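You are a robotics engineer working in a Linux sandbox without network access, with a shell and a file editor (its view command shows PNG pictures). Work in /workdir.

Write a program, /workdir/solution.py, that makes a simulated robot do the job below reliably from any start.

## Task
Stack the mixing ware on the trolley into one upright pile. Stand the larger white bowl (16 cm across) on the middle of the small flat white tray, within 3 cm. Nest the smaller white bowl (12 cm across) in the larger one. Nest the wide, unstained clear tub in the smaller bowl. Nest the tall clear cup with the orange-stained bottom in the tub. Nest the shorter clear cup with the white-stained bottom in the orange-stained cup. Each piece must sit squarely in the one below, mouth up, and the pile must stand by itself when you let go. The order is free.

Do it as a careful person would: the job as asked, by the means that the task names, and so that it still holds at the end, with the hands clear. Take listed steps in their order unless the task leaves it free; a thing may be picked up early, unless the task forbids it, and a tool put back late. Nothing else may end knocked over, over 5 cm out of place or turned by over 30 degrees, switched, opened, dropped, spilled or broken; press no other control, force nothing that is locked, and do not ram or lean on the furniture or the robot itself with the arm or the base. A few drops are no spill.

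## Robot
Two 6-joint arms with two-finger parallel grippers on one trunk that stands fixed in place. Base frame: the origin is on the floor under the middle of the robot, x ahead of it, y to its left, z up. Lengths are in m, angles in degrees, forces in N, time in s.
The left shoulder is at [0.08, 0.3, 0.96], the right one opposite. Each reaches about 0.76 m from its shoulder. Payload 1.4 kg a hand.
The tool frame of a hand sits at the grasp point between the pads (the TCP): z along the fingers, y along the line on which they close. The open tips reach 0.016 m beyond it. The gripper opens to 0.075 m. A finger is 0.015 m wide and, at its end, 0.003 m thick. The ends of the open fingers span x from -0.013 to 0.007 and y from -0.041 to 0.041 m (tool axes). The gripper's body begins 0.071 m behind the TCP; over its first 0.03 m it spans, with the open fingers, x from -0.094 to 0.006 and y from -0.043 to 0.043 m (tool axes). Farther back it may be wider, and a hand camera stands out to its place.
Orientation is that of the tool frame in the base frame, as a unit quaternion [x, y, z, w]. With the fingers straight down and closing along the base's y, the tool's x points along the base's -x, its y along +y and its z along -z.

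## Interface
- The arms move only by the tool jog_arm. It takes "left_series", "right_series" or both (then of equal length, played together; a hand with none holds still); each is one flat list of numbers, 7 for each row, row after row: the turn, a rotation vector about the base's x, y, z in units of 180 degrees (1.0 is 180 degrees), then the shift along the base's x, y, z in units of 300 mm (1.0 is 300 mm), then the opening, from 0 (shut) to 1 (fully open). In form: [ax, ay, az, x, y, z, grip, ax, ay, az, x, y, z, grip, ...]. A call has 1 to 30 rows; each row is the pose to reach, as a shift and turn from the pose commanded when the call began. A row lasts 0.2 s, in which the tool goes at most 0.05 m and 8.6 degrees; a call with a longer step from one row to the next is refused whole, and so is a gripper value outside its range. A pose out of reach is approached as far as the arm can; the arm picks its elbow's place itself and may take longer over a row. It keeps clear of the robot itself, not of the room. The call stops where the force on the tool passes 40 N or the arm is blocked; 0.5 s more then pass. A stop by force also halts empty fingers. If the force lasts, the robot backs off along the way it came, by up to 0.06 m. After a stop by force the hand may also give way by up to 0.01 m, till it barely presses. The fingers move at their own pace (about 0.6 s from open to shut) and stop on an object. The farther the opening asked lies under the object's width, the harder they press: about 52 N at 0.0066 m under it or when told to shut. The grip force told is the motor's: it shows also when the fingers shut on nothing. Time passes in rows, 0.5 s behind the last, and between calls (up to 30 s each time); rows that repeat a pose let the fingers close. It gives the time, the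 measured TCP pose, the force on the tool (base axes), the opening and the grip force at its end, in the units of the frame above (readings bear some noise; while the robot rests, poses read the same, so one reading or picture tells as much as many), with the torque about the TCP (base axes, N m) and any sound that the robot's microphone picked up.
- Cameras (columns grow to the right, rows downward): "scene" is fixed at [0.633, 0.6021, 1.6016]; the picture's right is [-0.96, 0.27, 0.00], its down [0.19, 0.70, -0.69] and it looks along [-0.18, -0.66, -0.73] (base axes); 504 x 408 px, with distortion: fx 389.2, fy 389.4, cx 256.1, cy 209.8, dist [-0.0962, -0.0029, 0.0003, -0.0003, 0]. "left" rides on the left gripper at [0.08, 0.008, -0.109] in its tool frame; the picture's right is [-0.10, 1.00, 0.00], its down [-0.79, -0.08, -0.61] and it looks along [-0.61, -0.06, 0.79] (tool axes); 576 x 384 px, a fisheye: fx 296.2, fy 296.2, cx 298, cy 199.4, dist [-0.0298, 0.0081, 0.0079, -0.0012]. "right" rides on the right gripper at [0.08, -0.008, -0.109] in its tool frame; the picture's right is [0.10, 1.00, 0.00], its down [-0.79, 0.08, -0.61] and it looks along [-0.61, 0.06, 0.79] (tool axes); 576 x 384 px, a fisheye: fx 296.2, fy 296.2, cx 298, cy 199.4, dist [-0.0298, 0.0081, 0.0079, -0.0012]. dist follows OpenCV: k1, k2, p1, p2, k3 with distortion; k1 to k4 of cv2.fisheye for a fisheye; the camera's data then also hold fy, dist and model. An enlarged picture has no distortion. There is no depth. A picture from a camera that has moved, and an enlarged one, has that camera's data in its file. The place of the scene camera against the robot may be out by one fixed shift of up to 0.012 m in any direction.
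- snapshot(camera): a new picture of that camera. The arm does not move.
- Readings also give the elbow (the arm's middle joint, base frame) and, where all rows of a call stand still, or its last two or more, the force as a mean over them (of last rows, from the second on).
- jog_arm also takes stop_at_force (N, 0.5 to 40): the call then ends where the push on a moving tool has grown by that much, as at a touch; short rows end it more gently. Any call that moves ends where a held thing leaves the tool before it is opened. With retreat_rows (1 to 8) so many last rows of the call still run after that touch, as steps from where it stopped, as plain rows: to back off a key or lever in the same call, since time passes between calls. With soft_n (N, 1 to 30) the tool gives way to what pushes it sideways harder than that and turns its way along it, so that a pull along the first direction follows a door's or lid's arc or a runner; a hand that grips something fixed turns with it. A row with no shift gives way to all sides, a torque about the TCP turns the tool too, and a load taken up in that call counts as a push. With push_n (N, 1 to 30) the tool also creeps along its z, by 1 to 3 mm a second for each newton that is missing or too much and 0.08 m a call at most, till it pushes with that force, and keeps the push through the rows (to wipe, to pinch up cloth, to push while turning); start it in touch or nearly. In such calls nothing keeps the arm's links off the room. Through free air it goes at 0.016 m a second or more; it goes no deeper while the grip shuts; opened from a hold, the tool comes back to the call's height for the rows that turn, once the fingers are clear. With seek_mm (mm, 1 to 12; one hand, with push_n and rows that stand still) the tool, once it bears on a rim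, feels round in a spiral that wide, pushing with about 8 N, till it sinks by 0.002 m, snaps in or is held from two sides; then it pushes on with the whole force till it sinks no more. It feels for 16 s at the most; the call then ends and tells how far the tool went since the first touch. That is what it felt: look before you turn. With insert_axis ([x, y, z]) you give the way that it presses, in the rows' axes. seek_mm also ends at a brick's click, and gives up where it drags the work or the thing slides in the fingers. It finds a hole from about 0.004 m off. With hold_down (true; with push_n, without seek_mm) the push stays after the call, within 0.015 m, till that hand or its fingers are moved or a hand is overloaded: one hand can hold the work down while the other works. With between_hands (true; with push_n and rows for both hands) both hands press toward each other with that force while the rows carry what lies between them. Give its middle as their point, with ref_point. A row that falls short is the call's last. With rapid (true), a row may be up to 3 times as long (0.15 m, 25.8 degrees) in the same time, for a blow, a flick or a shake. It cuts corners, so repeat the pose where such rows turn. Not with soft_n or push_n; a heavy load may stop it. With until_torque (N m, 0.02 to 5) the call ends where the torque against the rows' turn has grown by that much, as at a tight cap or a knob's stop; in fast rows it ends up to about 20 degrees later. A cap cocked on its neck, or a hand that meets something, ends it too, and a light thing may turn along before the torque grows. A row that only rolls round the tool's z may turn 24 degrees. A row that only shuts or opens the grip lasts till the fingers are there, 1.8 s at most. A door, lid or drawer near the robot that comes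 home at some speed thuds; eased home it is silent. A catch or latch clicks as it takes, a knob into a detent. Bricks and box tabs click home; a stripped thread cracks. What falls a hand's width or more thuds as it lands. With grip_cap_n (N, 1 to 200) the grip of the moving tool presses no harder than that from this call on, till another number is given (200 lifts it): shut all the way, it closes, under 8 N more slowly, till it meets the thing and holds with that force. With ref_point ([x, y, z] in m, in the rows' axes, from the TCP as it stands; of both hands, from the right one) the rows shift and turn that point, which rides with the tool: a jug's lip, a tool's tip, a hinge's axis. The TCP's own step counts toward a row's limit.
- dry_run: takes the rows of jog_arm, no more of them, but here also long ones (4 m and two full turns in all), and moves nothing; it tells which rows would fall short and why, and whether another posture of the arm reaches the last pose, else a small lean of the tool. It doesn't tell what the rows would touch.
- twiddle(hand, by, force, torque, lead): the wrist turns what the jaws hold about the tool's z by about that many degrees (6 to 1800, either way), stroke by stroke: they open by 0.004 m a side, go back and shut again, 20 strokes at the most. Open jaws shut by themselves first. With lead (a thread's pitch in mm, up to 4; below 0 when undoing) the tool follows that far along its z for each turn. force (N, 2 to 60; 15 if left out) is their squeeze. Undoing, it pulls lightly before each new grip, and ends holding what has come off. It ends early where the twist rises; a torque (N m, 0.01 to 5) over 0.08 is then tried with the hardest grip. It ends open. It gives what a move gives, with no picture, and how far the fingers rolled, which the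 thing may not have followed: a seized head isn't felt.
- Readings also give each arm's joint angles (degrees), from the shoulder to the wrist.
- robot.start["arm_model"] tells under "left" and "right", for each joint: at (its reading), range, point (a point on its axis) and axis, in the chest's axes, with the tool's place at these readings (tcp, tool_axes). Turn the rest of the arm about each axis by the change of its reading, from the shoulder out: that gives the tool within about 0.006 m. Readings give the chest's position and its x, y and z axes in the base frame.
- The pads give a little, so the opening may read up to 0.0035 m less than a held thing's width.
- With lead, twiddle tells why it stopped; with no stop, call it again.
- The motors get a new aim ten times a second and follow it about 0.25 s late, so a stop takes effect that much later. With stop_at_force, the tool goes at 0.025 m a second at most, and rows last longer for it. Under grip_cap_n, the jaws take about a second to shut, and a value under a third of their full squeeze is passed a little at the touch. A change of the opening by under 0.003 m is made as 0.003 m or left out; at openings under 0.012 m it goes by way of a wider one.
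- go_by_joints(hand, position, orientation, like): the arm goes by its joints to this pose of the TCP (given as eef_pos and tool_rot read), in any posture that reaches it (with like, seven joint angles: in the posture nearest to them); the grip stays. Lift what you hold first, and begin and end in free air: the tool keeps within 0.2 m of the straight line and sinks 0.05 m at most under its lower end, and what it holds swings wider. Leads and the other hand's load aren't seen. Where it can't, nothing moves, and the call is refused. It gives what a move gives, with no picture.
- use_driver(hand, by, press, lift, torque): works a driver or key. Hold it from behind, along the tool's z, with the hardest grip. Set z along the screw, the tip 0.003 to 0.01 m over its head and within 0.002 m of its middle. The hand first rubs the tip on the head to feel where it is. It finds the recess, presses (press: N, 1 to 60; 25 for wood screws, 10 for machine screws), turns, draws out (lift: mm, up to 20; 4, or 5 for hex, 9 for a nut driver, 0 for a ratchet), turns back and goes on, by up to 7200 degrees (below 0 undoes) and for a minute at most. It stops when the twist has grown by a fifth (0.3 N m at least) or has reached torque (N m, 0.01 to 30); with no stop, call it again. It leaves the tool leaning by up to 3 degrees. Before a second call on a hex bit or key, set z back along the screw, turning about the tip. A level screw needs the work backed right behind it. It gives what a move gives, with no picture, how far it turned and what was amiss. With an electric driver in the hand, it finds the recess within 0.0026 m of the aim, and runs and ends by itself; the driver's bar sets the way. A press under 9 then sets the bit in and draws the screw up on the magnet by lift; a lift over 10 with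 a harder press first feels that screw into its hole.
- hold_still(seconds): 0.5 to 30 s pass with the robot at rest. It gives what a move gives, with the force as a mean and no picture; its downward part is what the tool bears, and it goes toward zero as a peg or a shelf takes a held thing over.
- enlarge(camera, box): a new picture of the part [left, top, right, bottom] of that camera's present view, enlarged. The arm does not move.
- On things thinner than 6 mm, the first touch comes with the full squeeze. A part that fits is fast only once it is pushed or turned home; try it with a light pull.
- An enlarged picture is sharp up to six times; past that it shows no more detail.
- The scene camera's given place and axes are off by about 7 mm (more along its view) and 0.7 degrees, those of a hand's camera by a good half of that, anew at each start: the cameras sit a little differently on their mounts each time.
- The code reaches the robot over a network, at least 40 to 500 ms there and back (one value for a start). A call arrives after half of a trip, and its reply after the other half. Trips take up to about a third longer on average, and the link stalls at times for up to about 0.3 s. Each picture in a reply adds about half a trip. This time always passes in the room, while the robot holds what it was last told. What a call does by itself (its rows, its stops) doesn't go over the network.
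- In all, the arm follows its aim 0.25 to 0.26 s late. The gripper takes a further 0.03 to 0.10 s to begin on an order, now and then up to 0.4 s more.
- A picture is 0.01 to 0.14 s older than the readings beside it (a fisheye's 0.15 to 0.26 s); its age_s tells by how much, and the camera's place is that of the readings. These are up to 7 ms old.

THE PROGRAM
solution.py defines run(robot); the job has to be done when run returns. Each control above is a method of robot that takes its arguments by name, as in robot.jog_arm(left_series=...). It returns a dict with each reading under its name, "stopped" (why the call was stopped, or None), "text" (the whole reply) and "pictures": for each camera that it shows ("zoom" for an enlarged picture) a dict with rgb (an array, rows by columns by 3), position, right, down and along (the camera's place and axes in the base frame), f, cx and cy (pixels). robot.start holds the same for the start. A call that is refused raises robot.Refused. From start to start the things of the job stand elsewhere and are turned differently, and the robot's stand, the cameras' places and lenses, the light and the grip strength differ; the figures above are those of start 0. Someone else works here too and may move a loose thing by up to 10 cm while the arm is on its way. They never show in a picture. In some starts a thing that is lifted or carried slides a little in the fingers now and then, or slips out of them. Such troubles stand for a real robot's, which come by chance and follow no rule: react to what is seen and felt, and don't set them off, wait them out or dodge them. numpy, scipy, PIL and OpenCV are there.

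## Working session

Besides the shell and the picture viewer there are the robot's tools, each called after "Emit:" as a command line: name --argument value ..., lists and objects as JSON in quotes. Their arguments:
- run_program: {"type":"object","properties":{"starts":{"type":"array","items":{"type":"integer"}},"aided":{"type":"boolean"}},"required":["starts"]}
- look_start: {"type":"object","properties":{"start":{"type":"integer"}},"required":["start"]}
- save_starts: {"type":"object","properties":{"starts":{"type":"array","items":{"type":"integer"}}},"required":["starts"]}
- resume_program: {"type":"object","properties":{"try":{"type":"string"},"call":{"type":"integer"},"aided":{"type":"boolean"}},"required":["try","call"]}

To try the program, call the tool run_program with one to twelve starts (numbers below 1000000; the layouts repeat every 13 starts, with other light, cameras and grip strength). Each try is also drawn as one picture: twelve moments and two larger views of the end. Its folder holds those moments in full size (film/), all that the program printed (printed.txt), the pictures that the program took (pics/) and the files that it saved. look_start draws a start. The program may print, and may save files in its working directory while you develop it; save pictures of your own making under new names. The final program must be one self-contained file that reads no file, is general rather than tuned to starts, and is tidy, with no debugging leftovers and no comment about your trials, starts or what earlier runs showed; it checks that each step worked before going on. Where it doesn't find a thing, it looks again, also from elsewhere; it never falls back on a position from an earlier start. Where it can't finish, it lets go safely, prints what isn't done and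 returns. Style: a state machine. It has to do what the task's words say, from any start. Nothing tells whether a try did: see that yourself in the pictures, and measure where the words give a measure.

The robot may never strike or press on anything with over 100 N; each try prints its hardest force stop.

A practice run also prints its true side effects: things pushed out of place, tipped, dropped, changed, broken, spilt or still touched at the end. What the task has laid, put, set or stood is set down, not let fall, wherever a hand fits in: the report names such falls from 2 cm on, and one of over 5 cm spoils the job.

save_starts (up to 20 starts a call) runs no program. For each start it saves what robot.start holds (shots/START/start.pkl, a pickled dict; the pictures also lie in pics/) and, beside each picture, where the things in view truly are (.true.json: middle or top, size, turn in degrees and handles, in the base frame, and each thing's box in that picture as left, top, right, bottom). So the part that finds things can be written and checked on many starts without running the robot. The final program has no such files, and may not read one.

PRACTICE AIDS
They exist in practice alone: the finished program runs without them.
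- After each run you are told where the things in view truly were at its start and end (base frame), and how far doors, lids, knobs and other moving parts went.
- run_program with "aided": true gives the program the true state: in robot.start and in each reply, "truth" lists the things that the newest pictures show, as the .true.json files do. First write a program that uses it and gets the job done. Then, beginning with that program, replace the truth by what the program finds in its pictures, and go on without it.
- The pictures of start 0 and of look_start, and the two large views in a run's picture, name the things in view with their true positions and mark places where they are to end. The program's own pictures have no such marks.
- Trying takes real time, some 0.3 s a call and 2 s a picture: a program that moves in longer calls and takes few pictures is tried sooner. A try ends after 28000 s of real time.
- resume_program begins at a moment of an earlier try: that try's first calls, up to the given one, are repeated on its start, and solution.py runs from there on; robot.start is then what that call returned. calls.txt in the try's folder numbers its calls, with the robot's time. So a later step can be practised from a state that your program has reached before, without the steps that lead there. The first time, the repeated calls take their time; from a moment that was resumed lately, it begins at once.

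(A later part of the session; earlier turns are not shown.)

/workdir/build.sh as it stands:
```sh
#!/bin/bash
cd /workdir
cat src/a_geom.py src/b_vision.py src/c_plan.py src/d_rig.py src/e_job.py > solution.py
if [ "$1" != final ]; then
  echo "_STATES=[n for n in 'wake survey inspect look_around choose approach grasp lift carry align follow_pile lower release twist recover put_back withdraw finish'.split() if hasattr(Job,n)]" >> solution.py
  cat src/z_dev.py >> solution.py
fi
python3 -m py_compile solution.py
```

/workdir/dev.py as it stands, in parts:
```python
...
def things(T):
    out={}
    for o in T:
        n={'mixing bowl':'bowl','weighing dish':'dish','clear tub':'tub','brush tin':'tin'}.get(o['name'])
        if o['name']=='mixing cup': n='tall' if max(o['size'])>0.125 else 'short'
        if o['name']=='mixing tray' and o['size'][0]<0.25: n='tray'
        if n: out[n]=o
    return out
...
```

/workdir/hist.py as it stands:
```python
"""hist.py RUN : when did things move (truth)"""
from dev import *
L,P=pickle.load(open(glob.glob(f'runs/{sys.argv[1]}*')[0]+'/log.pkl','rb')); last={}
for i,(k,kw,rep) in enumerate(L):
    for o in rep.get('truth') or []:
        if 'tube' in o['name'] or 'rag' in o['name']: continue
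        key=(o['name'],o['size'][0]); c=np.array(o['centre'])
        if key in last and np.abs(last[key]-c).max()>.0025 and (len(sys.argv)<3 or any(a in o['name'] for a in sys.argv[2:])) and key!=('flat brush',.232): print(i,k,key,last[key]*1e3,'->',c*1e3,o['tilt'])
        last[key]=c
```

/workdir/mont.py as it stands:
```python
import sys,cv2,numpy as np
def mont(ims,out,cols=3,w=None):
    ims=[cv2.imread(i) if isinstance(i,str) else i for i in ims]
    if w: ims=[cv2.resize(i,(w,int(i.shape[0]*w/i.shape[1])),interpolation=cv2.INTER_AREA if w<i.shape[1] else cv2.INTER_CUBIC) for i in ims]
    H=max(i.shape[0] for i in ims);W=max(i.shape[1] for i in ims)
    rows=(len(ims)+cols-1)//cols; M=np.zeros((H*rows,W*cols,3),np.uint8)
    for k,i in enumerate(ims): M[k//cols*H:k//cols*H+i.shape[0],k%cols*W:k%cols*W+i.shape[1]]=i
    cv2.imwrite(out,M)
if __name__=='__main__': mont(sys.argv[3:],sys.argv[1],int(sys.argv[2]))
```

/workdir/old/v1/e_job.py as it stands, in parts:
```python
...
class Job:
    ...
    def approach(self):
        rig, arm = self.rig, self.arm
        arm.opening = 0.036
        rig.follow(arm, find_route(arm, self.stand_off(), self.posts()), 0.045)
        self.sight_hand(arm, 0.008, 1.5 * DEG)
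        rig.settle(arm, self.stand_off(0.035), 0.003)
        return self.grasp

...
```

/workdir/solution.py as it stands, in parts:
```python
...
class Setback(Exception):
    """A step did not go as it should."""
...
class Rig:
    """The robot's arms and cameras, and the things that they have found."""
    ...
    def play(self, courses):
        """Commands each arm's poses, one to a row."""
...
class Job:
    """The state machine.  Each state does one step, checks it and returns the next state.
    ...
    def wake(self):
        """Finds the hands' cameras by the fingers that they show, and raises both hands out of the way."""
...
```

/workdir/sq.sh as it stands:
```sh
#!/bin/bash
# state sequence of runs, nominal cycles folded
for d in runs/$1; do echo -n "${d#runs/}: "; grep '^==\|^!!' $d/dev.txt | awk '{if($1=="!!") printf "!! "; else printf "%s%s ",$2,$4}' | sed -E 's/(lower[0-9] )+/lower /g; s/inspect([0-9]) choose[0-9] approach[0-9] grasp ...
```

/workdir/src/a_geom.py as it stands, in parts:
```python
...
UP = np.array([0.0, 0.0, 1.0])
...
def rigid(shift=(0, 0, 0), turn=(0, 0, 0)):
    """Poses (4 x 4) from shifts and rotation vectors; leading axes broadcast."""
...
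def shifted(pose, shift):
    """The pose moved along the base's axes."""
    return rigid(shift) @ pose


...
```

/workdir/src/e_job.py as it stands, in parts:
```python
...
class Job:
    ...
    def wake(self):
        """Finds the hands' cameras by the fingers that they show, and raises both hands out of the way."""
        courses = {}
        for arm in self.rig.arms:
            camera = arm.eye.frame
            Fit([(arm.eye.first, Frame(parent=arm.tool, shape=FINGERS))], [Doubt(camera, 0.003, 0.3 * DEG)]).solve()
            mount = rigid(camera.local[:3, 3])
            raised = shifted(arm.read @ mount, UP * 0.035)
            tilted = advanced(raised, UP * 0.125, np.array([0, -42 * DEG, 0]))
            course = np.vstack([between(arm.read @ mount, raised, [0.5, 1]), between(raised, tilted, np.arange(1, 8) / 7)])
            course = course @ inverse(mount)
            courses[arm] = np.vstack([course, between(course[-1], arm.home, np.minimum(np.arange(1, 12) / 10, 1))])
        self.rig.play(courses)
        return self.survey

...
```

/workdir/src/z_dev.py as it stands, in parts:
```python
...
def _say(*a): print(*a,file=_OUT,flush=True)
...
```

View /workdir/runs/008_start27/film.png

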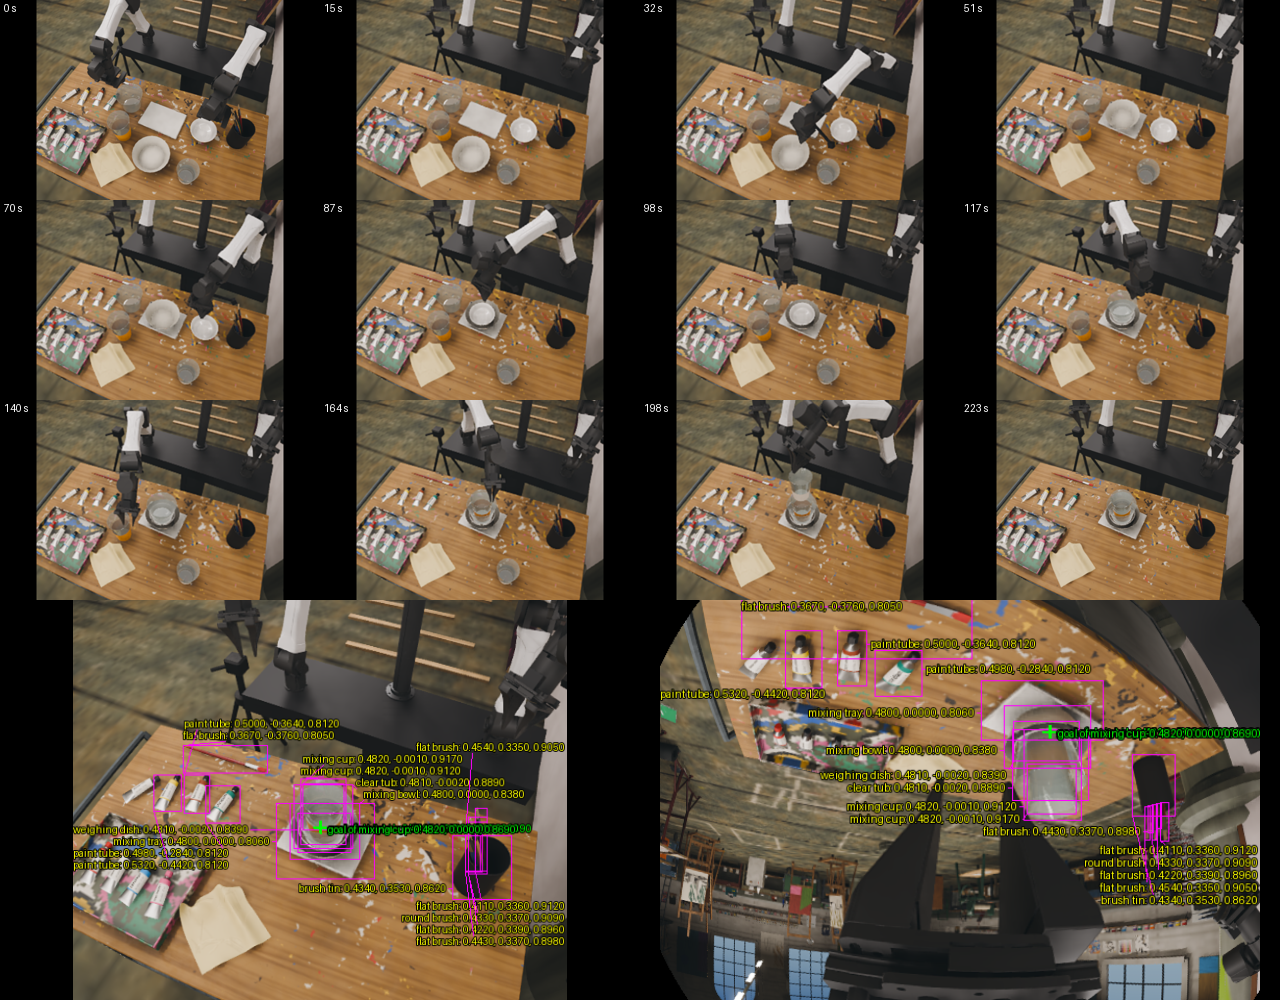

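```bash
cd /workdir; cat > t_x.py <<'E'
from dev import *
for run in sorted(glob.glob('runs/00[678]*')):
    L,P=pickle.load(open(run+'/log.pkl','rb'))
    s=L[0][2]; T=things(s['truth'])
    b=lambda rep:{round(o['size'][0],3):np.array(o['centre']) for o in rep['truth'] if 'brush' in o['name'] and o['centre'][2]>.85}
    b0,b1=b(s),b(L[1][2]) if L[1][2].get('truth') else {}
    mv=max([np.linalg.norm(b1[k]-b0[k]) for k in b0 if k in b1] or [0])
    print(run[5:],'L',np.array(s['left_eef_pos'])*1e3,'R',np.array(s['right_eef_pos'])*1e3,'tin',np.array(T['tin']['centre'][:2])*1e3,'tub',np.array(T['tub']['centre'][:2])*1e3,'moved %.0f'%(mv*1e3),s['left_joint angles'][1:5])
E
python3 t_x.py
```

```text
006_start0 L [307.4 302.3 885.5] R [ 398.8 -300.6  885.2] tin [484. 353.] tub [ 520. -180.] moved 0 [7.8, 0.0, 118.2, 53.5]
006_start1 L [389.4 222.1 886.7] R [ 398.  -300.6  884.4] tin [434. 353.] tub [ 470. -180.] moved 22 [26.2, 0.0, 93.6, 59.7]
006_start3 L [307.9 300.4 884.8] R [ 399.1 -299.5  884. ] tin [484. 353.] tub [ 520. -180.] moved 0 [7.8, 0.0, 118.3, 53.3]
006_start4 L [497.8 298.3 867.2] R [ 398.3 -299.7  885.5] tin [384. 403.] tub [ 420. -130.] moved 0 [52.2, 0.0, 54.8, 72.7]
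006_start5 L [496.5 300.5 885.2] R [ 398.4 -303.6  885.5] tin [384. 353.] tub [ 420. -180.] moved 22 [52.4, 0.0, 50.3, 77.5]
006_start6 L [308.  300.  886.4] R [ 397.2 -300.2  885.6] tin [434. 403.] tub [ 470. -130.] moved 0 [7.6, 0.0, 118.1, 53.5]
007_start11 L [306.4 298.  884.7] R [ 397.1 -301.5  884.4] tin [484. 353.] tub [ 520. -180.] moved 0 [7.9, 0.0, 118.3, 53.5]
007_start4 L [497.8 298.3 867.2] R [ 398.3 -299.7  885.5] tin [384. 403.] tub [ 420. -130.] moved 0 [52.2, 0.0, 54.8, 72.7]
007_start6 L [308.  300.  886.4] R [ 397.2 -300.2  885.6] tin [434. 403.] tub [ 470. -130.] moved 0 [7.6, 0.0, 118.1, 53.5]
007_start7 L [305.9 297.8 884.8] R [ 397.9 -300.7  884.4] tin [484. 353.] tub [ 520. -180.] moved 0 [7.9, 0.0, 118.3, 53.6]
007_start8 L [306.  299.4 885.3] R [ 397.6 -300.8  884.8] tin [484. 353.] tub [ 520. -180.] moved 0 [7.9, 0.0, 118.2, 53.8]
007_start9 L [308.3 298.  884.9] R [ 394.2 -300.1  884.3] tin [434. 403.] tub [ 470. -130.] moved 0 [7.9, 0.0, 118.2, 53.3]
008_start12 L [397.8 298.2 885. ] R [ 397.2 -303.   884.2] tin [434. 453.] tub [470. -80.] moved 22 [26.7, 0.0, 93.3, 59.8]
008_start23 L [497.6 301.9 887.4] R [ 399.8 -302.   885.6] tin [384. 353.] tub [ 420. -180.] moved 22 [52.0, 0.0, 50.5, 77.1]
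008_start26 L [307.1 300.1 884.9] R [ 398.8 -301.9  884.7] tin [484. 353.] tub [ 520. -180.] moved 0 [7.9, 0.0, 118.3, 53.5]
008_start27 L [388.4 221.1 886.1] R [ 397.9 -297.1  884.2] tin [434. 353.] tub [ 470. -180.] moved 7 [26.2, 0.0, 93.7, 59.7]
008_start28 L [497.2 301.6 884. ] R [ 397.4 -301.1  884.6] tin [384. 353.] tub [ 426. -173.] moved 23 [52.2, 0.0, 50.9, 76.8]
008_start29 L [307.7 300.4 885.3] R [ 399.2 -297.6  884.3] tin [484. 353.] tub [ 520. -180.] moved 0 [7.8, 0.0, 118.3, 53.4]
008_start30 L [498.9 298.5 870.5] R [ 397.9 -298.   884.7] tin [384. 403.] tub [ 420. -130.] moved 0 [52.0, 0.0, 54.4, 73.0]
008_start31 L [497.4 302.1 889.4] R [ 398.4 -301.8  885.6] tin [384. 353.] tub [ 420. -180.] moved 22 [51.8, 0.0, 50.5, 77.3]
```

```bash
cd /workdir; ./build.sh final; cat >> solution.py <<'E'

def run(robot):
    j=Job(robot); rig=j.rig; play=rig.play; jog=robot.jog_arm
    class P:
        start=robot.start; Refused=robot.Refused
        def jog_arm(s,**k):
            r=jog(**k); print(np.round(r['left_eef_pos'],3),[o['centre'] for o in r['truth'] if o['name']=='round brush'][:1]); return r
    rig.robot=P()
    print([o['centre'] for o in robot.start['truth'] if o['name']=='round brush'])
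    def p2(c):
        for i in range(8): play({a:v[i:i+1] for a,v in c.items()})
    rig.play=p2; j.wake()
E
```

```text
(no output)
```

Emit:
run_program --starts '[27]' --aided true

```text
start 27: the program ran to its end; ended at 8 s after 8 calls; force stops 0; side effects: none; picture: runs/009_start27/film.png
truly, at the start (base frame, m): mixing bowl middle [0.67, 0.038, 0.826], turned 84.0 degrees; mixing tray middle [0.48, 0.0, 0.806], turned 90.0 degrees; weighing dish middle [0.47, 0.2, 0.823], turned 90.0 degrees; clear tub middle [0.47, -0.18, 0.85], turned 90.0 degrees; mixing cup middle [0.629, -0.13, 0.87], turned -31.0 degrees; mixing cup middle [0.685, 0.205, 0.855], turned -35.0 degrees; flat brush middle [0.367, -0.376, 0.805], turned 94.0 degrees; flat brush middle [0.411, 0.336, 0.912], turned -96.0 degrees; round brush middle [0.432, 0.331, 0.906], turned -94.0 degrees; flat brush middle [0.422, 0.338, 0.896], turned -95.0 degrees; paint tube middle [0.498, -0.284, 0.812], turned 173.0 degrees; flat brush middle [0.443, 0.336, 0.898], turned -93.0 degrees; flat brush middle [0.454, 0.335, 0.905], turned -92.0 degrees; paint tube middle [0.5, -0.364, 0.812], turned -171.0 degrees; brush tin middle [0.434, 0.353, 0.862], turned 90.0 degrees; paint tube middle [0.532, -0.442, 0.812], turned -173.0 degrees
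truly, at the end (base frame, m): mixing bowl middle [0.67, 0.038, 0.826], turned 84.0 degrees; mixing tray middle [0.48, 0.0, 0.806], turned 90.0 degrees; weighing dish middle [0.47, 0.2, 0.823], turned 90.0 degrees; clear tub middle [0.47, -0.18, 0.85], turned 90.0 degrees; mixing cup middle [0.629, -0.13, 0.87], turned -31.0 degrees; mixing cup middle [0.685, 0.205, 0.855], turned -35.0 degrees; flat brush middle [0.411, 0.336, 0.912], turned -96.0 degrees; round brush middle [0.433, 0.337, 0.909], turned -94.0 degrees; flat brush middle [0.454, 0.335, 0.905], turned -92.0 degrees; flat brush middle [0.443, 0.337, 0.898], turned -93.0 degrees; flat brush middle [0.422, 0.339, 0.896], turned -95.0 degrees; brush tin middle [0.434, 0.353, 0.862], turned 90.0 degrees; paint tube middle [0.498, -0.284, 0.812], turned 173.0 degrees; paint tube middle [0.5, -0.364, 0.812], turned -171.0 degrees; flat brush middle [0.367, -0.376, 0.805], turned 94.0 degrees; paint tube middle [0.532, -0.442, 0.812], turned -173.0 degrees
[[0.432, 0.331, 0.906]]
[0.385 0.221 0.896] [[0.432, 0.331, 0.906]]
[0.387 0.221 0.915] [[0.432, 0.331, 0.906]]
[0.399 0.221 0.944] [[0.433, 0.337, 0.909]]
[0.41  0.222 0.973] [[0.433, 0.337, 0.909]]
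[0.416 0.222 1.002] [[0.433, 0.337, 0.909]]
[0.425 0.222 1.033] [[0.433, 0.337, 0.909]]
[0.432 0.221 1.065] [[0.433, 0.337, 0.909]]
[0.438 0.221 1.098] [[0.433, 0.337, 0.909]]
```

```bash
cd /workdir; python3 - <<'E'
def sub(f,a,b,n=1):
    s=open(f).read(); assert s.count(a)>=1,(f,a); open(f,'w').write(s.replace(a,b,n))
sub('src/e_job.py','raised = shifted(arm.read @ mount, UP * 0.035)','raised = shifted(arm.read @ mount, (0, -0.012 * arm.side, 0.035))')
sub('src/e_job.py','''            mount = rigid(camera.local[:3, 3])
''','''            arm.opening = 0.036
            mount = rigid(camera.local[:3, 3])
''')
E
cat > t_sup.py <<'E'
"""t_sup.py 'RUN*': per (state, thing, camera) the spread of supports of accepted fits; large in-hand changes"""
import re,glob,sys,collections,numpy as np
S=collections.defaultdict(list); big=[]
for run in sorted(glob.glob('runs/'+sys.argv[1])):
    st=''; lv=0; last={}
    for l in open(run+'/dev.txt'):
        m=re.match(r'== (\w+) level (\d)',l)
        if m: st,lv=m.group(1),int(m.group(2)); continue
        m=re.match(r'\s+#(\d+) fit (\S+) in (\w+) \[(.*?)\] \[(.*?)\] (.*?) ?\|(.*)',l)
        if not m: continue
        n,who,cam,sh,tu,sup,rest=m.groups(); sup=re.findall(r'(\w+) ([\d.]+)/',sup)
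        if not rest.strip() or not sup: continue
        key=(st,'T' if who=='cam/tool' else 'obj',cam,sup[0][0]); v=max(float(s) for _,s in sup)
        if (key,n) in last and last[key,n]>=v: continue
        last[key,n]=v
        sh,tu=np.array(sh.split(),float),np.array(tu.split(),float)
        if who!='cam/tool' and cam=='hand' and st in('align','lower') and (np.linalg.norm(tu)>3.5 or np.linalg.norm(sh)>3): big.append((run[5:],n,st,who,sh,tu,v))
    for (key,n),v in last.items(): S[key].append((v,run[9:]+'#'+n))
rows=collections.defaultdict(list)
for k,v in sorted(S.items()): rows[k[:3]].append('%s %.2f/%.2f(%s)'%(k[3],np.median([a for a,_ in v]),min(v)[0],min(v)[1][5:]))
for k,v in rows.items(): print(*k,':',' '.join(v))
for b in big[:15]: print(*b)
E
python3 t_sup.py '008*'
```

```text
align T handZ : tray 0.92/0.85(23#37)
align T scene : bowl 0.77/0.76(28#36) dish 0.84/0.82(23#82) short 0.86/0.79(23#190) tall 0.83/0.71(23#150) tub 0.74/0.64(23#116)
align obj hand : bowl 0.74/0.68(12#33) dish 0.74/0.71(12#66) short 0.59/0.55(27#196) tall 0.67/0.59(27#148) tub 0.58/0.47(12#101)
approach T hand : bowl 0.84/0.78(31#20) dish 0.90/0.10(23#58) short 0.71/0.62(26#173) tall 0.69/0.61(23#138) tub 0.73/0.64(27#99)
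grasp T hand : bowl 0.79/0.71(12#24) dish 0.86/0.81(30#59) short 0.69/0.63(29#169) tall 0.71/0.63(12#126) tub 0.67/0.62(27#103)
inspect obj scene : bowl 0.83/0.75(28#52) dish 0.97/0.12(23#61) short 0.90/0.86(23#135) tall 0.88/0.82(31#197) tin 0.89/0.86(27#132) tray 0.94/0.94(12#12) tub 0.85/0.70(12#118)
lift T scene : bowl 0.84/0.82(27#34) dish 0.91/0.83(12#64) short 0.84/0.81(29#175) tall 0.84/0.77(23#147) tub 0.73/0.67(27#109)
lift obj hand : bowl 0.77/0.70(30#30) dish 0.78/0.75(29#63) short 0.64/0.57(31#171) tall 0.69/0.60(27#145) tub 0.57/0.53(12#98)
lower T scene : bowl 0.80/0.77(27#42) dish 0.88/0.80(27#78) short 0.76/0.57(31#188) tall 0.83/0.72(23#155) tub 0.72/0.64(27#122)
lower obj hand : bowl 0.72/0.68(12#38) dish 0.77/0.68(28#82) short 0.59/0.40(27#211) tall 0.68/0.58(27#154) tub 0.56/0.48(12#110)
release obj scene : tall 0.83/0.80(31#193)
survey obj scene : bowl 0.87/0.84(29#4) dish 0.97/0.94(12#5) short 0.90/0.85(23#7) tall 0.89/0.84(23#6) tin 0.90/0.87(27#8) tray 0.94/0.94(12#3) tub 0.88/0.73(28#9)
008_start12 135 align tall [ 1.  -0.6 -2.3] [ 1.6 -3.3  2. ] 0.62
008_start23 35 align bowl [ 2.1 -1.4 -5.7] [-0.3 -3.2 -0.1] 0.77
008_start27 71 align dish [ 1.4  0.8 -4.9] [-0.   1.3  0.4] 0.8
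```

```bash
cd /workdir; cat > mkinj.py <<'E'
"""mkinj.py 'layout:level,kind,value;level,kind,value' ... -> src/z_inj.py (dev only; empty without arguments)"""
from dev import *
tab={}
for a in sys.argv[1:]:
    lay,spec=a.split(':'); lay=int(lay)%13
    c=(.381,.009) if lay==10 else things(json.load(open(f'shots/{lay}/pics/000_scene.true.json'))['things'])['tray']['centre']
    tab[round(c[0]*1e3),round(c[1]*1e3)]=[(int(s.split(',')[0]),s.split(',')[1],float(s.split(',')[2])) for s in spec.split(';')]
open('src/z_inj.py','w').write('' if not tab else '_INJ=%r\n'%tab+'''
def _todo(kind):
    j=_ST['job']
    if 'inj' not in _ST:
        c=_TRUTH['tray']['centre']; _ST['inj']=list(next((v for k,v in _INJ.items() if abs(k[0]-c[0]*1e3)<2.5 and abs(k[1]-c[1]*1e3)<2.5),[]))
    for e in _ST['inj']:
        if e[0]==j.level and e[1]==kind: _ST['inj'].remove(e); _say('## INJECT',e); return e[2]
_play=Rig.play
def _play2(self,courses):
    if _ST['state'] in('lift','carry','lower'):
        f=_todo(_ST['state'])
        if f is not None:
            (arm,poses),=courses.items(); k=max(1,int(round(len(poses)*f)))
            _play(self,{arm:poses[:k]}); arm.opening=0.012; _play(self,{arm:np.array([arm.aim]*2)}); arm.opening=0.0; _play(self,{arm:np.array([arm.aim]*2)})
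            raise Setback('injected slip')
    return _play(self,courses)
Rig.play=_play2
_carry=Job.carry
def _carry2(self):
    f=_todo('shift')
    if f is not None:
        for t in self.pile: t.local=shifted(t.local,(f*.6,f*.8,0))
    return _carry(self)
Job.carry=_carry2
''')
E
sed -i 's#  cat src/z_dev.py >> solution.py#  cat src/z_dev.py src/z_inj.py >> solution.py#' build.sh
python3 mkinj.py '1:0,lift,1;1,lift,1;2,lift,1;3,lift,1;4,lift,1' '2:0,shift,0.06;2,shift,-0.05;4,carry,0.3' '3:0,carry,0.6;1,carry,0.75' '4:2,carry,0.3;3,carry,0.3' && ./build.sh && head -1 src/z_inj.py
```

```text
_INJ={(480, 0): [(0, 'lift', 1.0), (1, 'lift', 1.0), (2, 'lift', 1.0), (3, 'lift', 1.0), (4, 'lift', 1.0)], (373, 27): [(0, 'shift', 0.06), (2, 'shift', -0.05), (4, 'carry', 0.3)], (416, -5): [(0, 'carry', 0.6), (1, 'carry', 0.75)], (360, 69): [(2, 'carry', 0.3), (3, 'carry', 0.3)]}
```

Emit:
run_program --starts '[27,28,29,30]' --aided true

```text
start 27: the program ran to its end; ended at 390 s after 354 calls; force stops 0; side effects: none; picture: runs/010_start27/film.png
truly, at the start (base frame, m): mixing bowl middle [0.67, 0.038, 0.826], turned 84.0 degrees; mixing tray middle [0.48, 0.0, 0.806], turned 90.0 degrees; weighing dish middle [0.47, 0.2, 0.823], turned 90.0 degrees; clear tub middle [0.47, -0.18, 0.85], turned 90.0 degrees; mixing cup middle [0.629, -0.13, 0.87], turned -31.0 degrees; mixing cup middle [0.685, 0.205, 0.855], turned -35.0 degrees; flat brush middle [0.367, -0.376, 0.805], turned 94.0 degrees; flat brush middle [0.411, 0.336, 0.912], turned -96.0 degrees; round brush middle [0.432, 0.331, 0.906], turned -94.0 degrees; flat brush middle [0.422, 0.338, 0.896], turned -95.0 degrees; paint tube middle [0.498, -0.284, 0.812], turned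 173.0 degrees; flat brush middle [0.443, 0.336, 0.898], turned -93.0 degrees; flat brush middle [0.454, 0.335, 0.905], turned -92.0 degrees; paint tube middle [0.5, -0.364, 0.812], turned -171.0 degrees; brush tin middle [0.434, 0.353, 0.862], turned 90.0 degrees; paint tube middle [0.532, -0.442, 0.812], turned -173.0 degrees
truly, at the end (base frame, m): mixing bowl middle [0.478, 0.0, 0.838], turned 80.0 degrees; mixing tray middle [0.48, 0.0, 0.806], turned 90.0 degrees; weighing dish middle [0.478, 0.0, 0.839], turned 13.0 degrees; clear tub middle [0.478, 0.0, 0.889], turned -82.0 degrees; mixing cup middle [0.478, 0.001, 0.912], turned -16.0 degrees; mixing cup middle [0.478, 0.001, 0.917], turned -52.0 degrees; flat brush middle [0.411, 0.336, 0.912], turned -96.0 degrees; round brush middle [0.432, 0.331, 0.906], turned -94.0 degrees; flat brush middle [0.422, 0.338, 0.896], turned -95.0 degrees; flat brush middle [0.443, 0.336, 0.898], turned -93.0 degrees; flat brush middle [0.454, 0.335, 0.905], turned -92.0 degrees; brush tin middle [0.434, 0.353, 0.862], turned 90.0 degrees; flat brush middle [0.369, -0.376, 0.805], turned 96.0 degrees; paint tube middle [0.498, -0.284, 0.812], turned 173.0 degrees; paint tube middle [0.5, -0.364, 0.812], turned -171.0 degrees; paint tube middle [0.532, -0.442, 0.812], turned -173.0 degrees
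SB lift 0 injected slip
SB lift 1 injected slip
SB lift 2 injected slip
SB put_back 2 stopped in row 1 (right hand): the held thing left the tool; the commanded pose is now the
SB lift 3 injected slip
SB lift 4 injected slip

start 28: the program ran to its end; ended at 362 s after 253 calls; force stops 0; side effects: none; picture: runs/010_start28/film.png
truly, at the start (base frame, m): mixing bowl middle [0.637, 0.012, 0.826], turned 19.0 degrees; mixing tray middle [0.373, 0.027, 0.806], turned 167.0 degrees; weighing dish middle [0.547, 0.23, 0.823], turned -112.0 degrees; clear tub middle [0.426, -0.173, 0.85], turned -173.0 degrees; mixing cup middle [0.56, -0.16, 0.87], turned 90.0 degrees; mixing cup middle [0.7, 0.197, 0.855], turned -122.0 degrees; paint tube middle [0.448, -0.284, 0.812], turned 173.0 degrees; flat brush middle [0.404, 0.335, 0.905], turned -92.0 degrees; flat brush middle [0.393, 0.336, 0.898], turned -94.0 degrees; paint tube middle [0.45, -0.364, 0.812], turned -171.0 degrees; round brush middle [0.382, 0.33, 0.906], turned -95.0 degrees; brush tin middle [0.384, 0.353, 0.862], turned 90.0 degrees; flat brush middle [0.372, 0.338, 0.896], turned -96.0 degrees; flat brush middle [0.317, -0.376, 0.805], turned 94.0 degrees; flat brush middle [0.361, 0.336, 0.912], turned -97.0 degrees; paint tube middle [0.482, -0.442, 0.812], turned -173.0 degrees
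truly, at the end (base frame, m): mixing bowl middle [0.372, 0.028, 0.838], turned 31.0 degrees; mixing tray middle [0.373, 0.027, 0.806], turned 167.0 degrees; weighing dish middle [0.375, 0.026, 0.839], turned -139.0 degrees; clear tub middle [0.375, 0.026, 0.889], turned -104.0 degrees; mixing cup middle [0.374, 0.026, 0.912], turned 129.0 degrees; mixing cup middle [0.374, 0.026, 0.917], turned -159.0 degrees; flat brush middle [0.361, 0.336, 0.912], turned -97.0 degrees; round brush middle [0.382, 0.33, 0.906], turned -95.0 degrees; flat brush middle [0.372, 0.338, 0.896], turned -96.0 degrees; flat brush middle [0.393, 0.336, 0.898], turned -94.0 degrees; flat brush middle [0.404, 0.335, 0.905], turned -92.0 degrees; brush tin middle [0.384, 0.353, 0.862], turned 90.0 degrees; flat brush middle [0.317, -0.376, 0.805], turned 94.0 degrees; paint tube middle [0.448, -0.284, 0.812], turned 173.0 degrees; paint tube middle [0.45, -0.364, 0.812], turned -171.0 degrees; paint tube middle [0.482, -0.442, 0.812], turned -173.0 degrees
follow_pile 0
SB approach 1 the smaller bowl is not where it was
follow_pile 2
SB carry 4 injected slip

start 29: the program ran to its end; ended at 310 s after 255 calls; force stops 0; side effects: none; picture: runs/010_start29/film.png
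truly, at the start (base frame, m): mixing bowl middle [0.71, 0.0, 0.826], turned 90.0 degrees; mixing tray middle [0.416, -0.005, 0.806], turned 164.0 degrees; weighing dish middle [0.428, 0.178, 0.823], turned 100.0 degrees; clear tub middle [0.52, -0.18, 0.85], turned 90.0 degrees; mixing cup middle [0.66, -0.16, 0.87], turned 90.0 degrees; mixing cup middle [0.702, 0.236, 0.855], turned -94.0 degrees; flat brush middle [0.417, -0.376, 0.805], turned 94.0 degrees; flat brush middle [0.461, 0.336, 0.912], turned -96.0 degrees; paint tube middle [0.548, -0.284, 0.812], turned 173.0 degrees; flat brush middle [0.472, 0.338, 0.896], turned -95.0 degrees; paint tube middle [0.55, -0.364, 0.812], turned -171.0 degrees; round brush middle [0.482, 0.331, 0.906], turned -94.0 degrees; brush tin middle [0.484, 0.353, 0.862], turned 90.0 degrees; flat brush middle [0.493, 0.336, 0.898], turned -93.0 degrees; flat brush middle [0.504, 0.335, 0.905], turned -92.0 degrees; paint tube middle [0.582, -0.442, 0.812], turned -173.0 degrees
truly, at the end (base frame, m): mixing bowl middle [0.415, -0.004, 0.838], turned 76.0 degrees; mixing tray middle [0.416, -0.005, 0.806], turned 164.0 degrees; weighing dish middle [0.414, 0.003, 0.839], turned 71.0 degrees; clear tub middle [0.414, 0.004, 0.889], turned 125.0 degrees; mixing cup middle [0.416, 0.004, 0.912], turned 77.0 degrees; mixing cup middle [0.416, 0.004, 0.917], turned -103.0 degrees; flat brush middle [0.461, 0.336, 0.912], turned -96.0 degrees; flat brush middle [0.472, 0.338, 0.896], turned -95.0 degrees; round brush middle [0.482, 0.331, 0.906], turned -94.0 degrees; flat brush middle [0.493, 0.336, 0.898], turned -93.0 degrees; flat brush middle [0.504, 0.335, 0.905], turned -92.0 degrees; brush tin middle [0.484, 0.353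, 0.862], turned 90.0 degrees; flat brush middle [0.417, -0.376, 0.805], turned 94.0 degrees; paint tube middle [0.548, -0.284, 0.812], turned 173.0 degrees; paint tube middle [0.55, -0.364, 0.812], turned -171.0 degrees
SB carry 0 injected slip
SB grasp 0 the fingers missed the larger bowl
SB carry 1 injected slip

start 30: the program ran to its end; ended at 240 s after 257 calls; force stops 0; side effects: none; picture: runs/010_start30/film.png
truly, at the start (base frame, m): mixing bowl middle [0.633, 0.056, 0.826], turned 162.0 degrees; mixing tray middle [0.36, 0.069, 0.806], turned -162.0 degrees; weighing dish middle [0.42, 0.25, 0.823], turned 90.0 degrees; clear tub middle [0.42, -0.13, 0.85], turned 90.0 degrees; mixing cup middle [0.56, -0.11, 0.87], turned 90.0 degrees; mixing cup middle [0.649, 0.309, 0.855], turned -129.0 degrees; paint tube middle [0.45, -0.314, 0.812], turned -171.0 degrees; paint tube middle [0.448, -0.234, 0.812], turned 173.0 degrees; flat brush middle [0.317, -0.326, 0.805], turned 94.0 degrees; flat brush middle [0.404, 0.385, 0.905], turned -92.0 degrees; flat brush middle [0.393, 0.386, 0.898], turned -93.0 degrees; paint tube middle [0.482, -0.392, 0.812], turned -173.0 degrees; brush tin middle [0.384, 0.403, 0.862], turned 90.0 degrees; paint tube middle [0.504, -0.47, 0.812], turned 151.0 degrees; paint tube middle [0.725, -0.29, 0.816], turned 176.0 degrees; palette tray middle [0.718, -0.321, 0.812], turned 93.0 degrees
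truly, at the end (base frame, m): mixing bowl middle [0.36, 0.068, 0.838], turned 161.0 degrees; mixing tray middle [0.36, 0.069, 0.806], turned -162.0 degrees; weighing dish middle [0.361, 0.069, 0.839], turned 96.0 degrees; clear tub middle [0.361, 0.069, 0.889], turned 87.0 degrees; mixing cup middle [0.362, 0.068, 0.912], turned 118.0 degrees; mixing cup middle [0.362, 0.068, 0.917], turned -134.0 degrees; flat brush middle [0.361, 0.386, 0.912], turned -96.0 degrees; round brush middle [0.382, 0.381, 0.906], turned -94.0 degrees; flat brush middle [0.372, 0.388, 0.896], turned -95.0 degrees; flat brush middle [0.393, 0.386, 0.898], turned -93.0 degrees; flat brush middle [0.404, 0.385, 0.905], turned -92.0 degrees; brush tin middle [0.384, 0.403, 0.862], turned 90.0 degrees; flat brush middle [0.317, -0.326, 0.805], turned 94.0 degrees; paint tube middle [0.45, -0.314, 0.812], turned -171.0 degrees; paint tube middle [0.448, -0.234, 0.812], turned 173.0 degrees; paint tube middle [0.482, -0.392, 0.812], turned -173.0 degrees
SB carry 2 injected slip
SB carry 3 injected slip
```

```bash
cd /workdir; ./sq.sh '010*'; python3 hist.py 010_start27 tub | cut -c1-90 | head -24; grep -n "INJECT\|SETBACK" runs/010_start27/dev.txt runs/010_start29/dev.txt | cut -c1-120
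```

```text
010_start27:  inspect0 choose0 approach0 grasp0 lift0 !! recover0 put_back0 withdraw0 . inspect0 choose1 approach1 grasp1 lift1 !! recover1 put_back1 withdraw1 . inspect1 choose2 approach2 grasp2 lift2 !! recover2 put_back2 !! recover2 withdraw2 . inspect2 choose3 approach3 grasp3 lift3 !! recover3 put_back3 withdraw3 . inspect3 choose4 approach4 grasp4 lift4 !! recover4 withdraw4 . inspect4 finish5 
010_start28:  inspect0 choose0 approach0 grasp0 lift0 carry0 align0 follow_pile0 carry0 align0 lower release0 withdraw0 inspect0 choose1 approach1 !! recover1 withdraw1 . inspect1 choose2 approach2 grasp2 lift2 carry2 align2 follow_pile2 carry2 align2 lower release2 withdraw2 . inspect3 choose4 approach4 grasp4 lift4 carry4 !! recover4 withdraw4 . inspect4 finish5 
010_start29:  inspect0 choose0 approach0 grasp0 lift0 carry0 !! recover0 withdraw0 inspect0 choose0 approach0 grasp0 !! recover0 withdraw0 . inspect0 choose1 approach1 grasp1 lift1 carry1 !! recover1 withdraw1 . . . inspect4 finish5 
010_start30:  . . inspect1 choose2 approach2 grasp2 lift2 carry2 !! recover2 withdraw2 . inspect2 choose3 approach3 grasp3 lift3 carry3 !! recover3 withdraw3 . . inspect4 finish5 
150 jog_arm ('clear tub', 0.13) [ 471. -180.  852.] -> [ 466. -183.  871.] 2
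151 jog_arm ('clear tub', 0.13) [ 466. -183.  871.] -> [ 466. -186.  850.] 0
153 jog_arm ('clear tub', 0.13) [ 467. -187.  851.] -> [ 455. -194.  851.] 1
155 jog_arm ('clear tub', 0.13) [ 455. -194.  851.] -> [ 463. -191.  850.] 0
156 jog_arm ('clear tub', 0.13) [ 463. -191.  850.] -> [ 469. -188.  853.] 3
157 jog_arm ('clear tub', 0.13) [ 469. -188.  853.] -> [ 469. -185.  855.] 7
158 jog_arm ('clear tub', 0.13) [ 469. -185.  855.] -> [ 475. -190.  864.] 23
159 jog_arm ('clear tub', 0.13) [ 475. -190.  864.] -> [ 418. -233.  855.] 80
160 jog_arm ('clear tub', 0.13) [ 418. -233.  855.] -> [ 405. -245.  854.] 81
204 jog_arm ('clear tub', 0.13) [ 406. -244.  854.] -> [ 407. -241.  855.] 79
205 jog_arm ('clear tub', 0.13) [ 407. -241.  855.] -> [ 405. -236.  858.] 76
206 jog_arm ('clear tub', 0.13) [ 405. -236.  858.] -> [ 407. -241.  885.] 78
209 jog_arm ('clear tub', 0.13) [ 407. -241.  885.] -> [471.   1. 943.] 0
213 jog_arm ('clear tub', 0.13) [471.   1. 944.] -> [475.  -2. 927.] 1
214 jog_arm ('clear tub', 0.13) [475.  -2. 927.] -> [476.  -2. 918.] 1
215 jog_arm ('clear tub', 0.13) [476.  -2. 918.] -> [478.  -2. 927.] 0
219 jog_arm ('clear tub', 0.13) [478.  -2. 927.] -> [477.   0. 902.] 0
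223 jog_arm ('clear tub', 0.13) [477.   1. 902.] -> [478.   0. 891.] 0
runs/010_start27/dev.txt:51:## INJECT (0, 'lift', 1.0)
runs/010_start27/dev.txt:55:!! SETBACK lift level 0 Setback('injected slip')
runs/010_start27/dev.txt:147:## INJECT (1, 'lift', 1.0)
runs/010_start27/dev.txt:151:!! SETBACK lift level 1 Setback('injected slip')
runs/010_start27/dev.txt:250:## INJECT (2, 'lift', 1.0)
runs/010_start27/dev.txt:254:!! SETBACK lift level 2 Setback('injected slip')
runs/010_start27/dev.txt:264:!! SETBACK put_back level 2 Setback('stopped in row 1 (right hand): the held thing left the
runs/010_start27/dev.txt:378:## INJECT (3, 'lift', 1.0)
runs/010_start27/dev.txt:382:!! SETBACK lift level 3 Setback('injected slip')
runs/010_start27/dev.txt:481:## INJECT (4, 'lift', 1.0)
runs/010_start27/dev.txt:485:!! SETBACK lift level 4 Setback('injected slip')
runs/010_start29/dev.txt:55:## INJECT (0, 'carry', 0.6)
runs/010_start29/dev.txt:59:!! SETBACK carry level 0 Setback('injected slip')
runs/010_start29/dev.txt:106:!! SETBACK grasp level 0 Setback('the fingers missed the larger bowl')
runs/010_start29/dev.txt:208:## INJECT (1, 'carry', 0.75)
runs/010_start29/dev.txt:212:!! SETBACK carry level 1 Setback('injected slip')
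```

```bash
cd /workdir; sed -n 59,112p runs/010_start29/dev.txt | grep -v "^      \|fit \(dish\|tall\|short\|tin\|tub\) in" | cut -c1-200 | sed 's/  */ /g; s/ F \[[^]]*\]//'
```

```text
!! SETBACK carry level 0 Setback('injected slip')
== recover level 0
 #37 t48.8 jog l rows 2 [440. -18.3 934.2] lag [-1. 1. -8.1] 1.2 w 0.0280 0 
== withdraw level 0
 #38 t50.8 jog l rows 6 [423.4 -21.9 979.3] lag [ 1.2 1.5 -9.2] 0.8 w 0.0280 0 
 #39 t54.3 jog l rows 12 [ 261.8 296.8 1120.5] lag [-0.8 -0.8 -1.3] 0.4 w 0.0280 0 
 #40 fit cam/tool in hand [-2.3 -2.1 -6. ] [-1.6 0.1 0.1] tray 0.76/1.0 bowl 0.21/1.0 dish 0.93/1.0 tall 0.21/0.7 short 0.47/1.0 tin 0.79/1.0 tub 0.49/0.8 | 
== inspect level 0
 #41 fit bowl in scene [3.1 8.6 0.1] [ 1.8 -3.1 0. ] bowl 0.10/1.0 | bowl [415.3 3.4 837.6] lean 3.6 (true [541. -8. 834.] tilt 9 err [-125.7 11.4 3.6])
 #42 fit bowl in handZ [ 1.5 12. -9.1] [-5.6 3.4 0. ] bowl 0.16/1.0 | bowl [413.7 6.7 828.4] lean 6.6 (true [541. -8. 834.] tilt 9 err [-127.3 14.7 -5.6])
 #43 fit bowl in handZ [-6.8 -6.3 -7.7] [ 8.3 -3.2 0. ] bowl 0.12/1.0 | bowl [405.4 -11.5 829.8] lean 8.9 (true [541. -8. 834.] tilt 9 err [-135.6 -3.5 -4.2])
 #44 fit tray in scene [-0.9 -0. 1.5] [ 0.1 0.3 -0. ] tray 0.81/0.7 | tray [413.1 -5.5 801.5] lean 0.3 (true [416. -5. 806.] tilt 0 err [-2.9 -0.5 -4.5])
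 #45 fit bowl in scene [ 1.6 -4.6 -2.2] [ 0.9 -0.3 0. ] bowl 0.05/1.0 | bowl [509.8 -5.9 896. ] lean 1.6 (true [541. -8. 834.] tilt 9 err [-31.2 2.1 62. ])
 #47 fit bowl in scene [-4.8 3. 6.3] [0.6 1. 0. ] bowl 0.49/1.0 | bowl [535.2 -7. 831.8] lean 1.1 (true [541. -8. 834.] tilt 9 err [-5.8 1. -2.2])
 #48 fit bowl in scene [18.6 13.2 2.9] [0.9 0.7 0. ] bowl 0.50/1.0 | bowl [533.6 -6.8 828.4] lean 1.2 (true [541. -8. 834.] tilt 9 err [-7.4 1.2 -5.6])
 #49 fit bowl in scene [ 5. -26.9 6. ] [0.6 1.2 0. ] bowl 0.56/1.0 | bowl [535. -6.9 831.5] lean 1.4 (true [541. -8. 834.] tilt 9 err [-6. 1.1 -2.5])
 #50 fit bowl in scene [-20.5 -8.7 5. ] [0.5 0.3 0. ] bowl 0.37/1.0 | bowl [544.5 -8.7 830.5] lean 0.6 (true [541. -8. 834.] tilt 9 err [ 3.5 -0.7 -3.5])
 #51 fit bowl in scene [-0.2 2.4 -2.1] [ 0. -0.4 0. ] bowl 0.13/1.0 | bowl [ 824.8 -112.6 823.4] lean 0.4 (true [541. -8. 834.] tilt 9 err [ 283.8 -104.6 -10.6])
 setbacks ['injected slip']
== choose level 0
 arm right at [471.3 39.8 846.1] z [ 51. 2. -86.] x [-50. -81. -31.]
== approach level 0
 #57 t67.7 jog r rows 13 [448.6 45.1 903.6] lag [0.2 0.4 3.3] 0.9 w 0.0360 0 
 #58 fit cam/tool in hand [ 5.5 -10.8 4.7] [ 1.6 0.1 -2.3] tray 0.59/0.4 bowl 0.34/0.8 dish 0.65/1.0 tall 0.54/0.5 short 0.20/1.0 tin 0.14/0.5 tub 0.04/0.1 | 
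 #58 fit cam/tool in hand [-1. 1.2 -1.2] [ 0. -0. -0.] bowl 0.38/0.8 | bowl [531.7 -6.2 825.5] lean 0.0 (true [541. -8. 834.] tilt 9 err [-9.3 1.8 -8.5])
 #59 t69.8 jog r rows 3 [446.1 49.1 892.5] lag [ 0.9 -2.1 3.9] 0.4 w 0.0360 0 
== grasp level 0
 #60 t71.5 jog r rows 4 [457.9 51.9 874.8] lag [ 3.3 5.9 15.2] 2.2 w 0.0361 0 
 #61 fit cam/tool in hand [ 0.4 0.6 -0.4] [ 0.1 -0.2 -0.1] tray 0.59/0.4 bowl 0.08/0.8 dish 0.58/1.0 tall 0.33/0.3 short 0.18/1.0 tin 0.17/0.3 | 
 #61 fit cam/tool in hand [ 4.5 18.4 2.4] [-0.3 0. 0.2] bowl 0.62/0.9 | bowl [531.7 -6.2 825.5] lean 0.0 (true [551. -14. 838.] tilt 1 err [-19.3 7.8 -12.5])
 #62 t73.7 jog r rows 3 [472.5 35.9 874.1] lag [ 4.6 6.2 18.2] 3.3 w 0.0361 0 
 #63 t75.0 jog r rows 2 [472.4 36.2 873.8] lag [ 5.7 6.7 20.8] 3.6 w 0.0361 0 
 #64 t76.2 jog r rows 2 [472.3 36.3 873.7] lag [ 6.8 7.4 23.3] 3.8 w 0.0361 0 
 #65 t77.5 jog r rows 2 [472.1 36.2 871.7] lag [ 7.7 8. 23.9] 4.1 w 0.0361 0 
 #66 t78.9 jog r rows 2 [469. 34.3 862.7] lag [ 4.6 6.1 14.9] 2.7 w 0.0000 40 
!! SETBACK grasp level 0 Setback('the fingers missed the larger bowl')
== recover level 0
 #67 t80.3 jog r rows 2 [467.1 32.4 856.5] lag [2.7 4.2 8.7] 1.7 w 0.0280 0 
== withdraw level 0
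 #68 t82.3 jog r rows 6 [447. 38.3 885.4] lag [-0.5 -1.2 -8.1] 1.2 w 0.0280 0 
 #69 t87.3 jog r rows 19 [ 260. -304.8 1133.3] lag [ 0.1 -0.7 -1.8] 0.5 w 0.0280 0 
 #70 fit cam/tool in hand [-15.5 -2.9 -4.4] [-1.7 0.1 2.6] tray 0.83/0.9 bowl 0.12/1.0 dish 0.93/1.0 tall 0.34/1.0 short 0.47/1.0 tin 0.58/0.9 tub 0.56/1.0 | 
```

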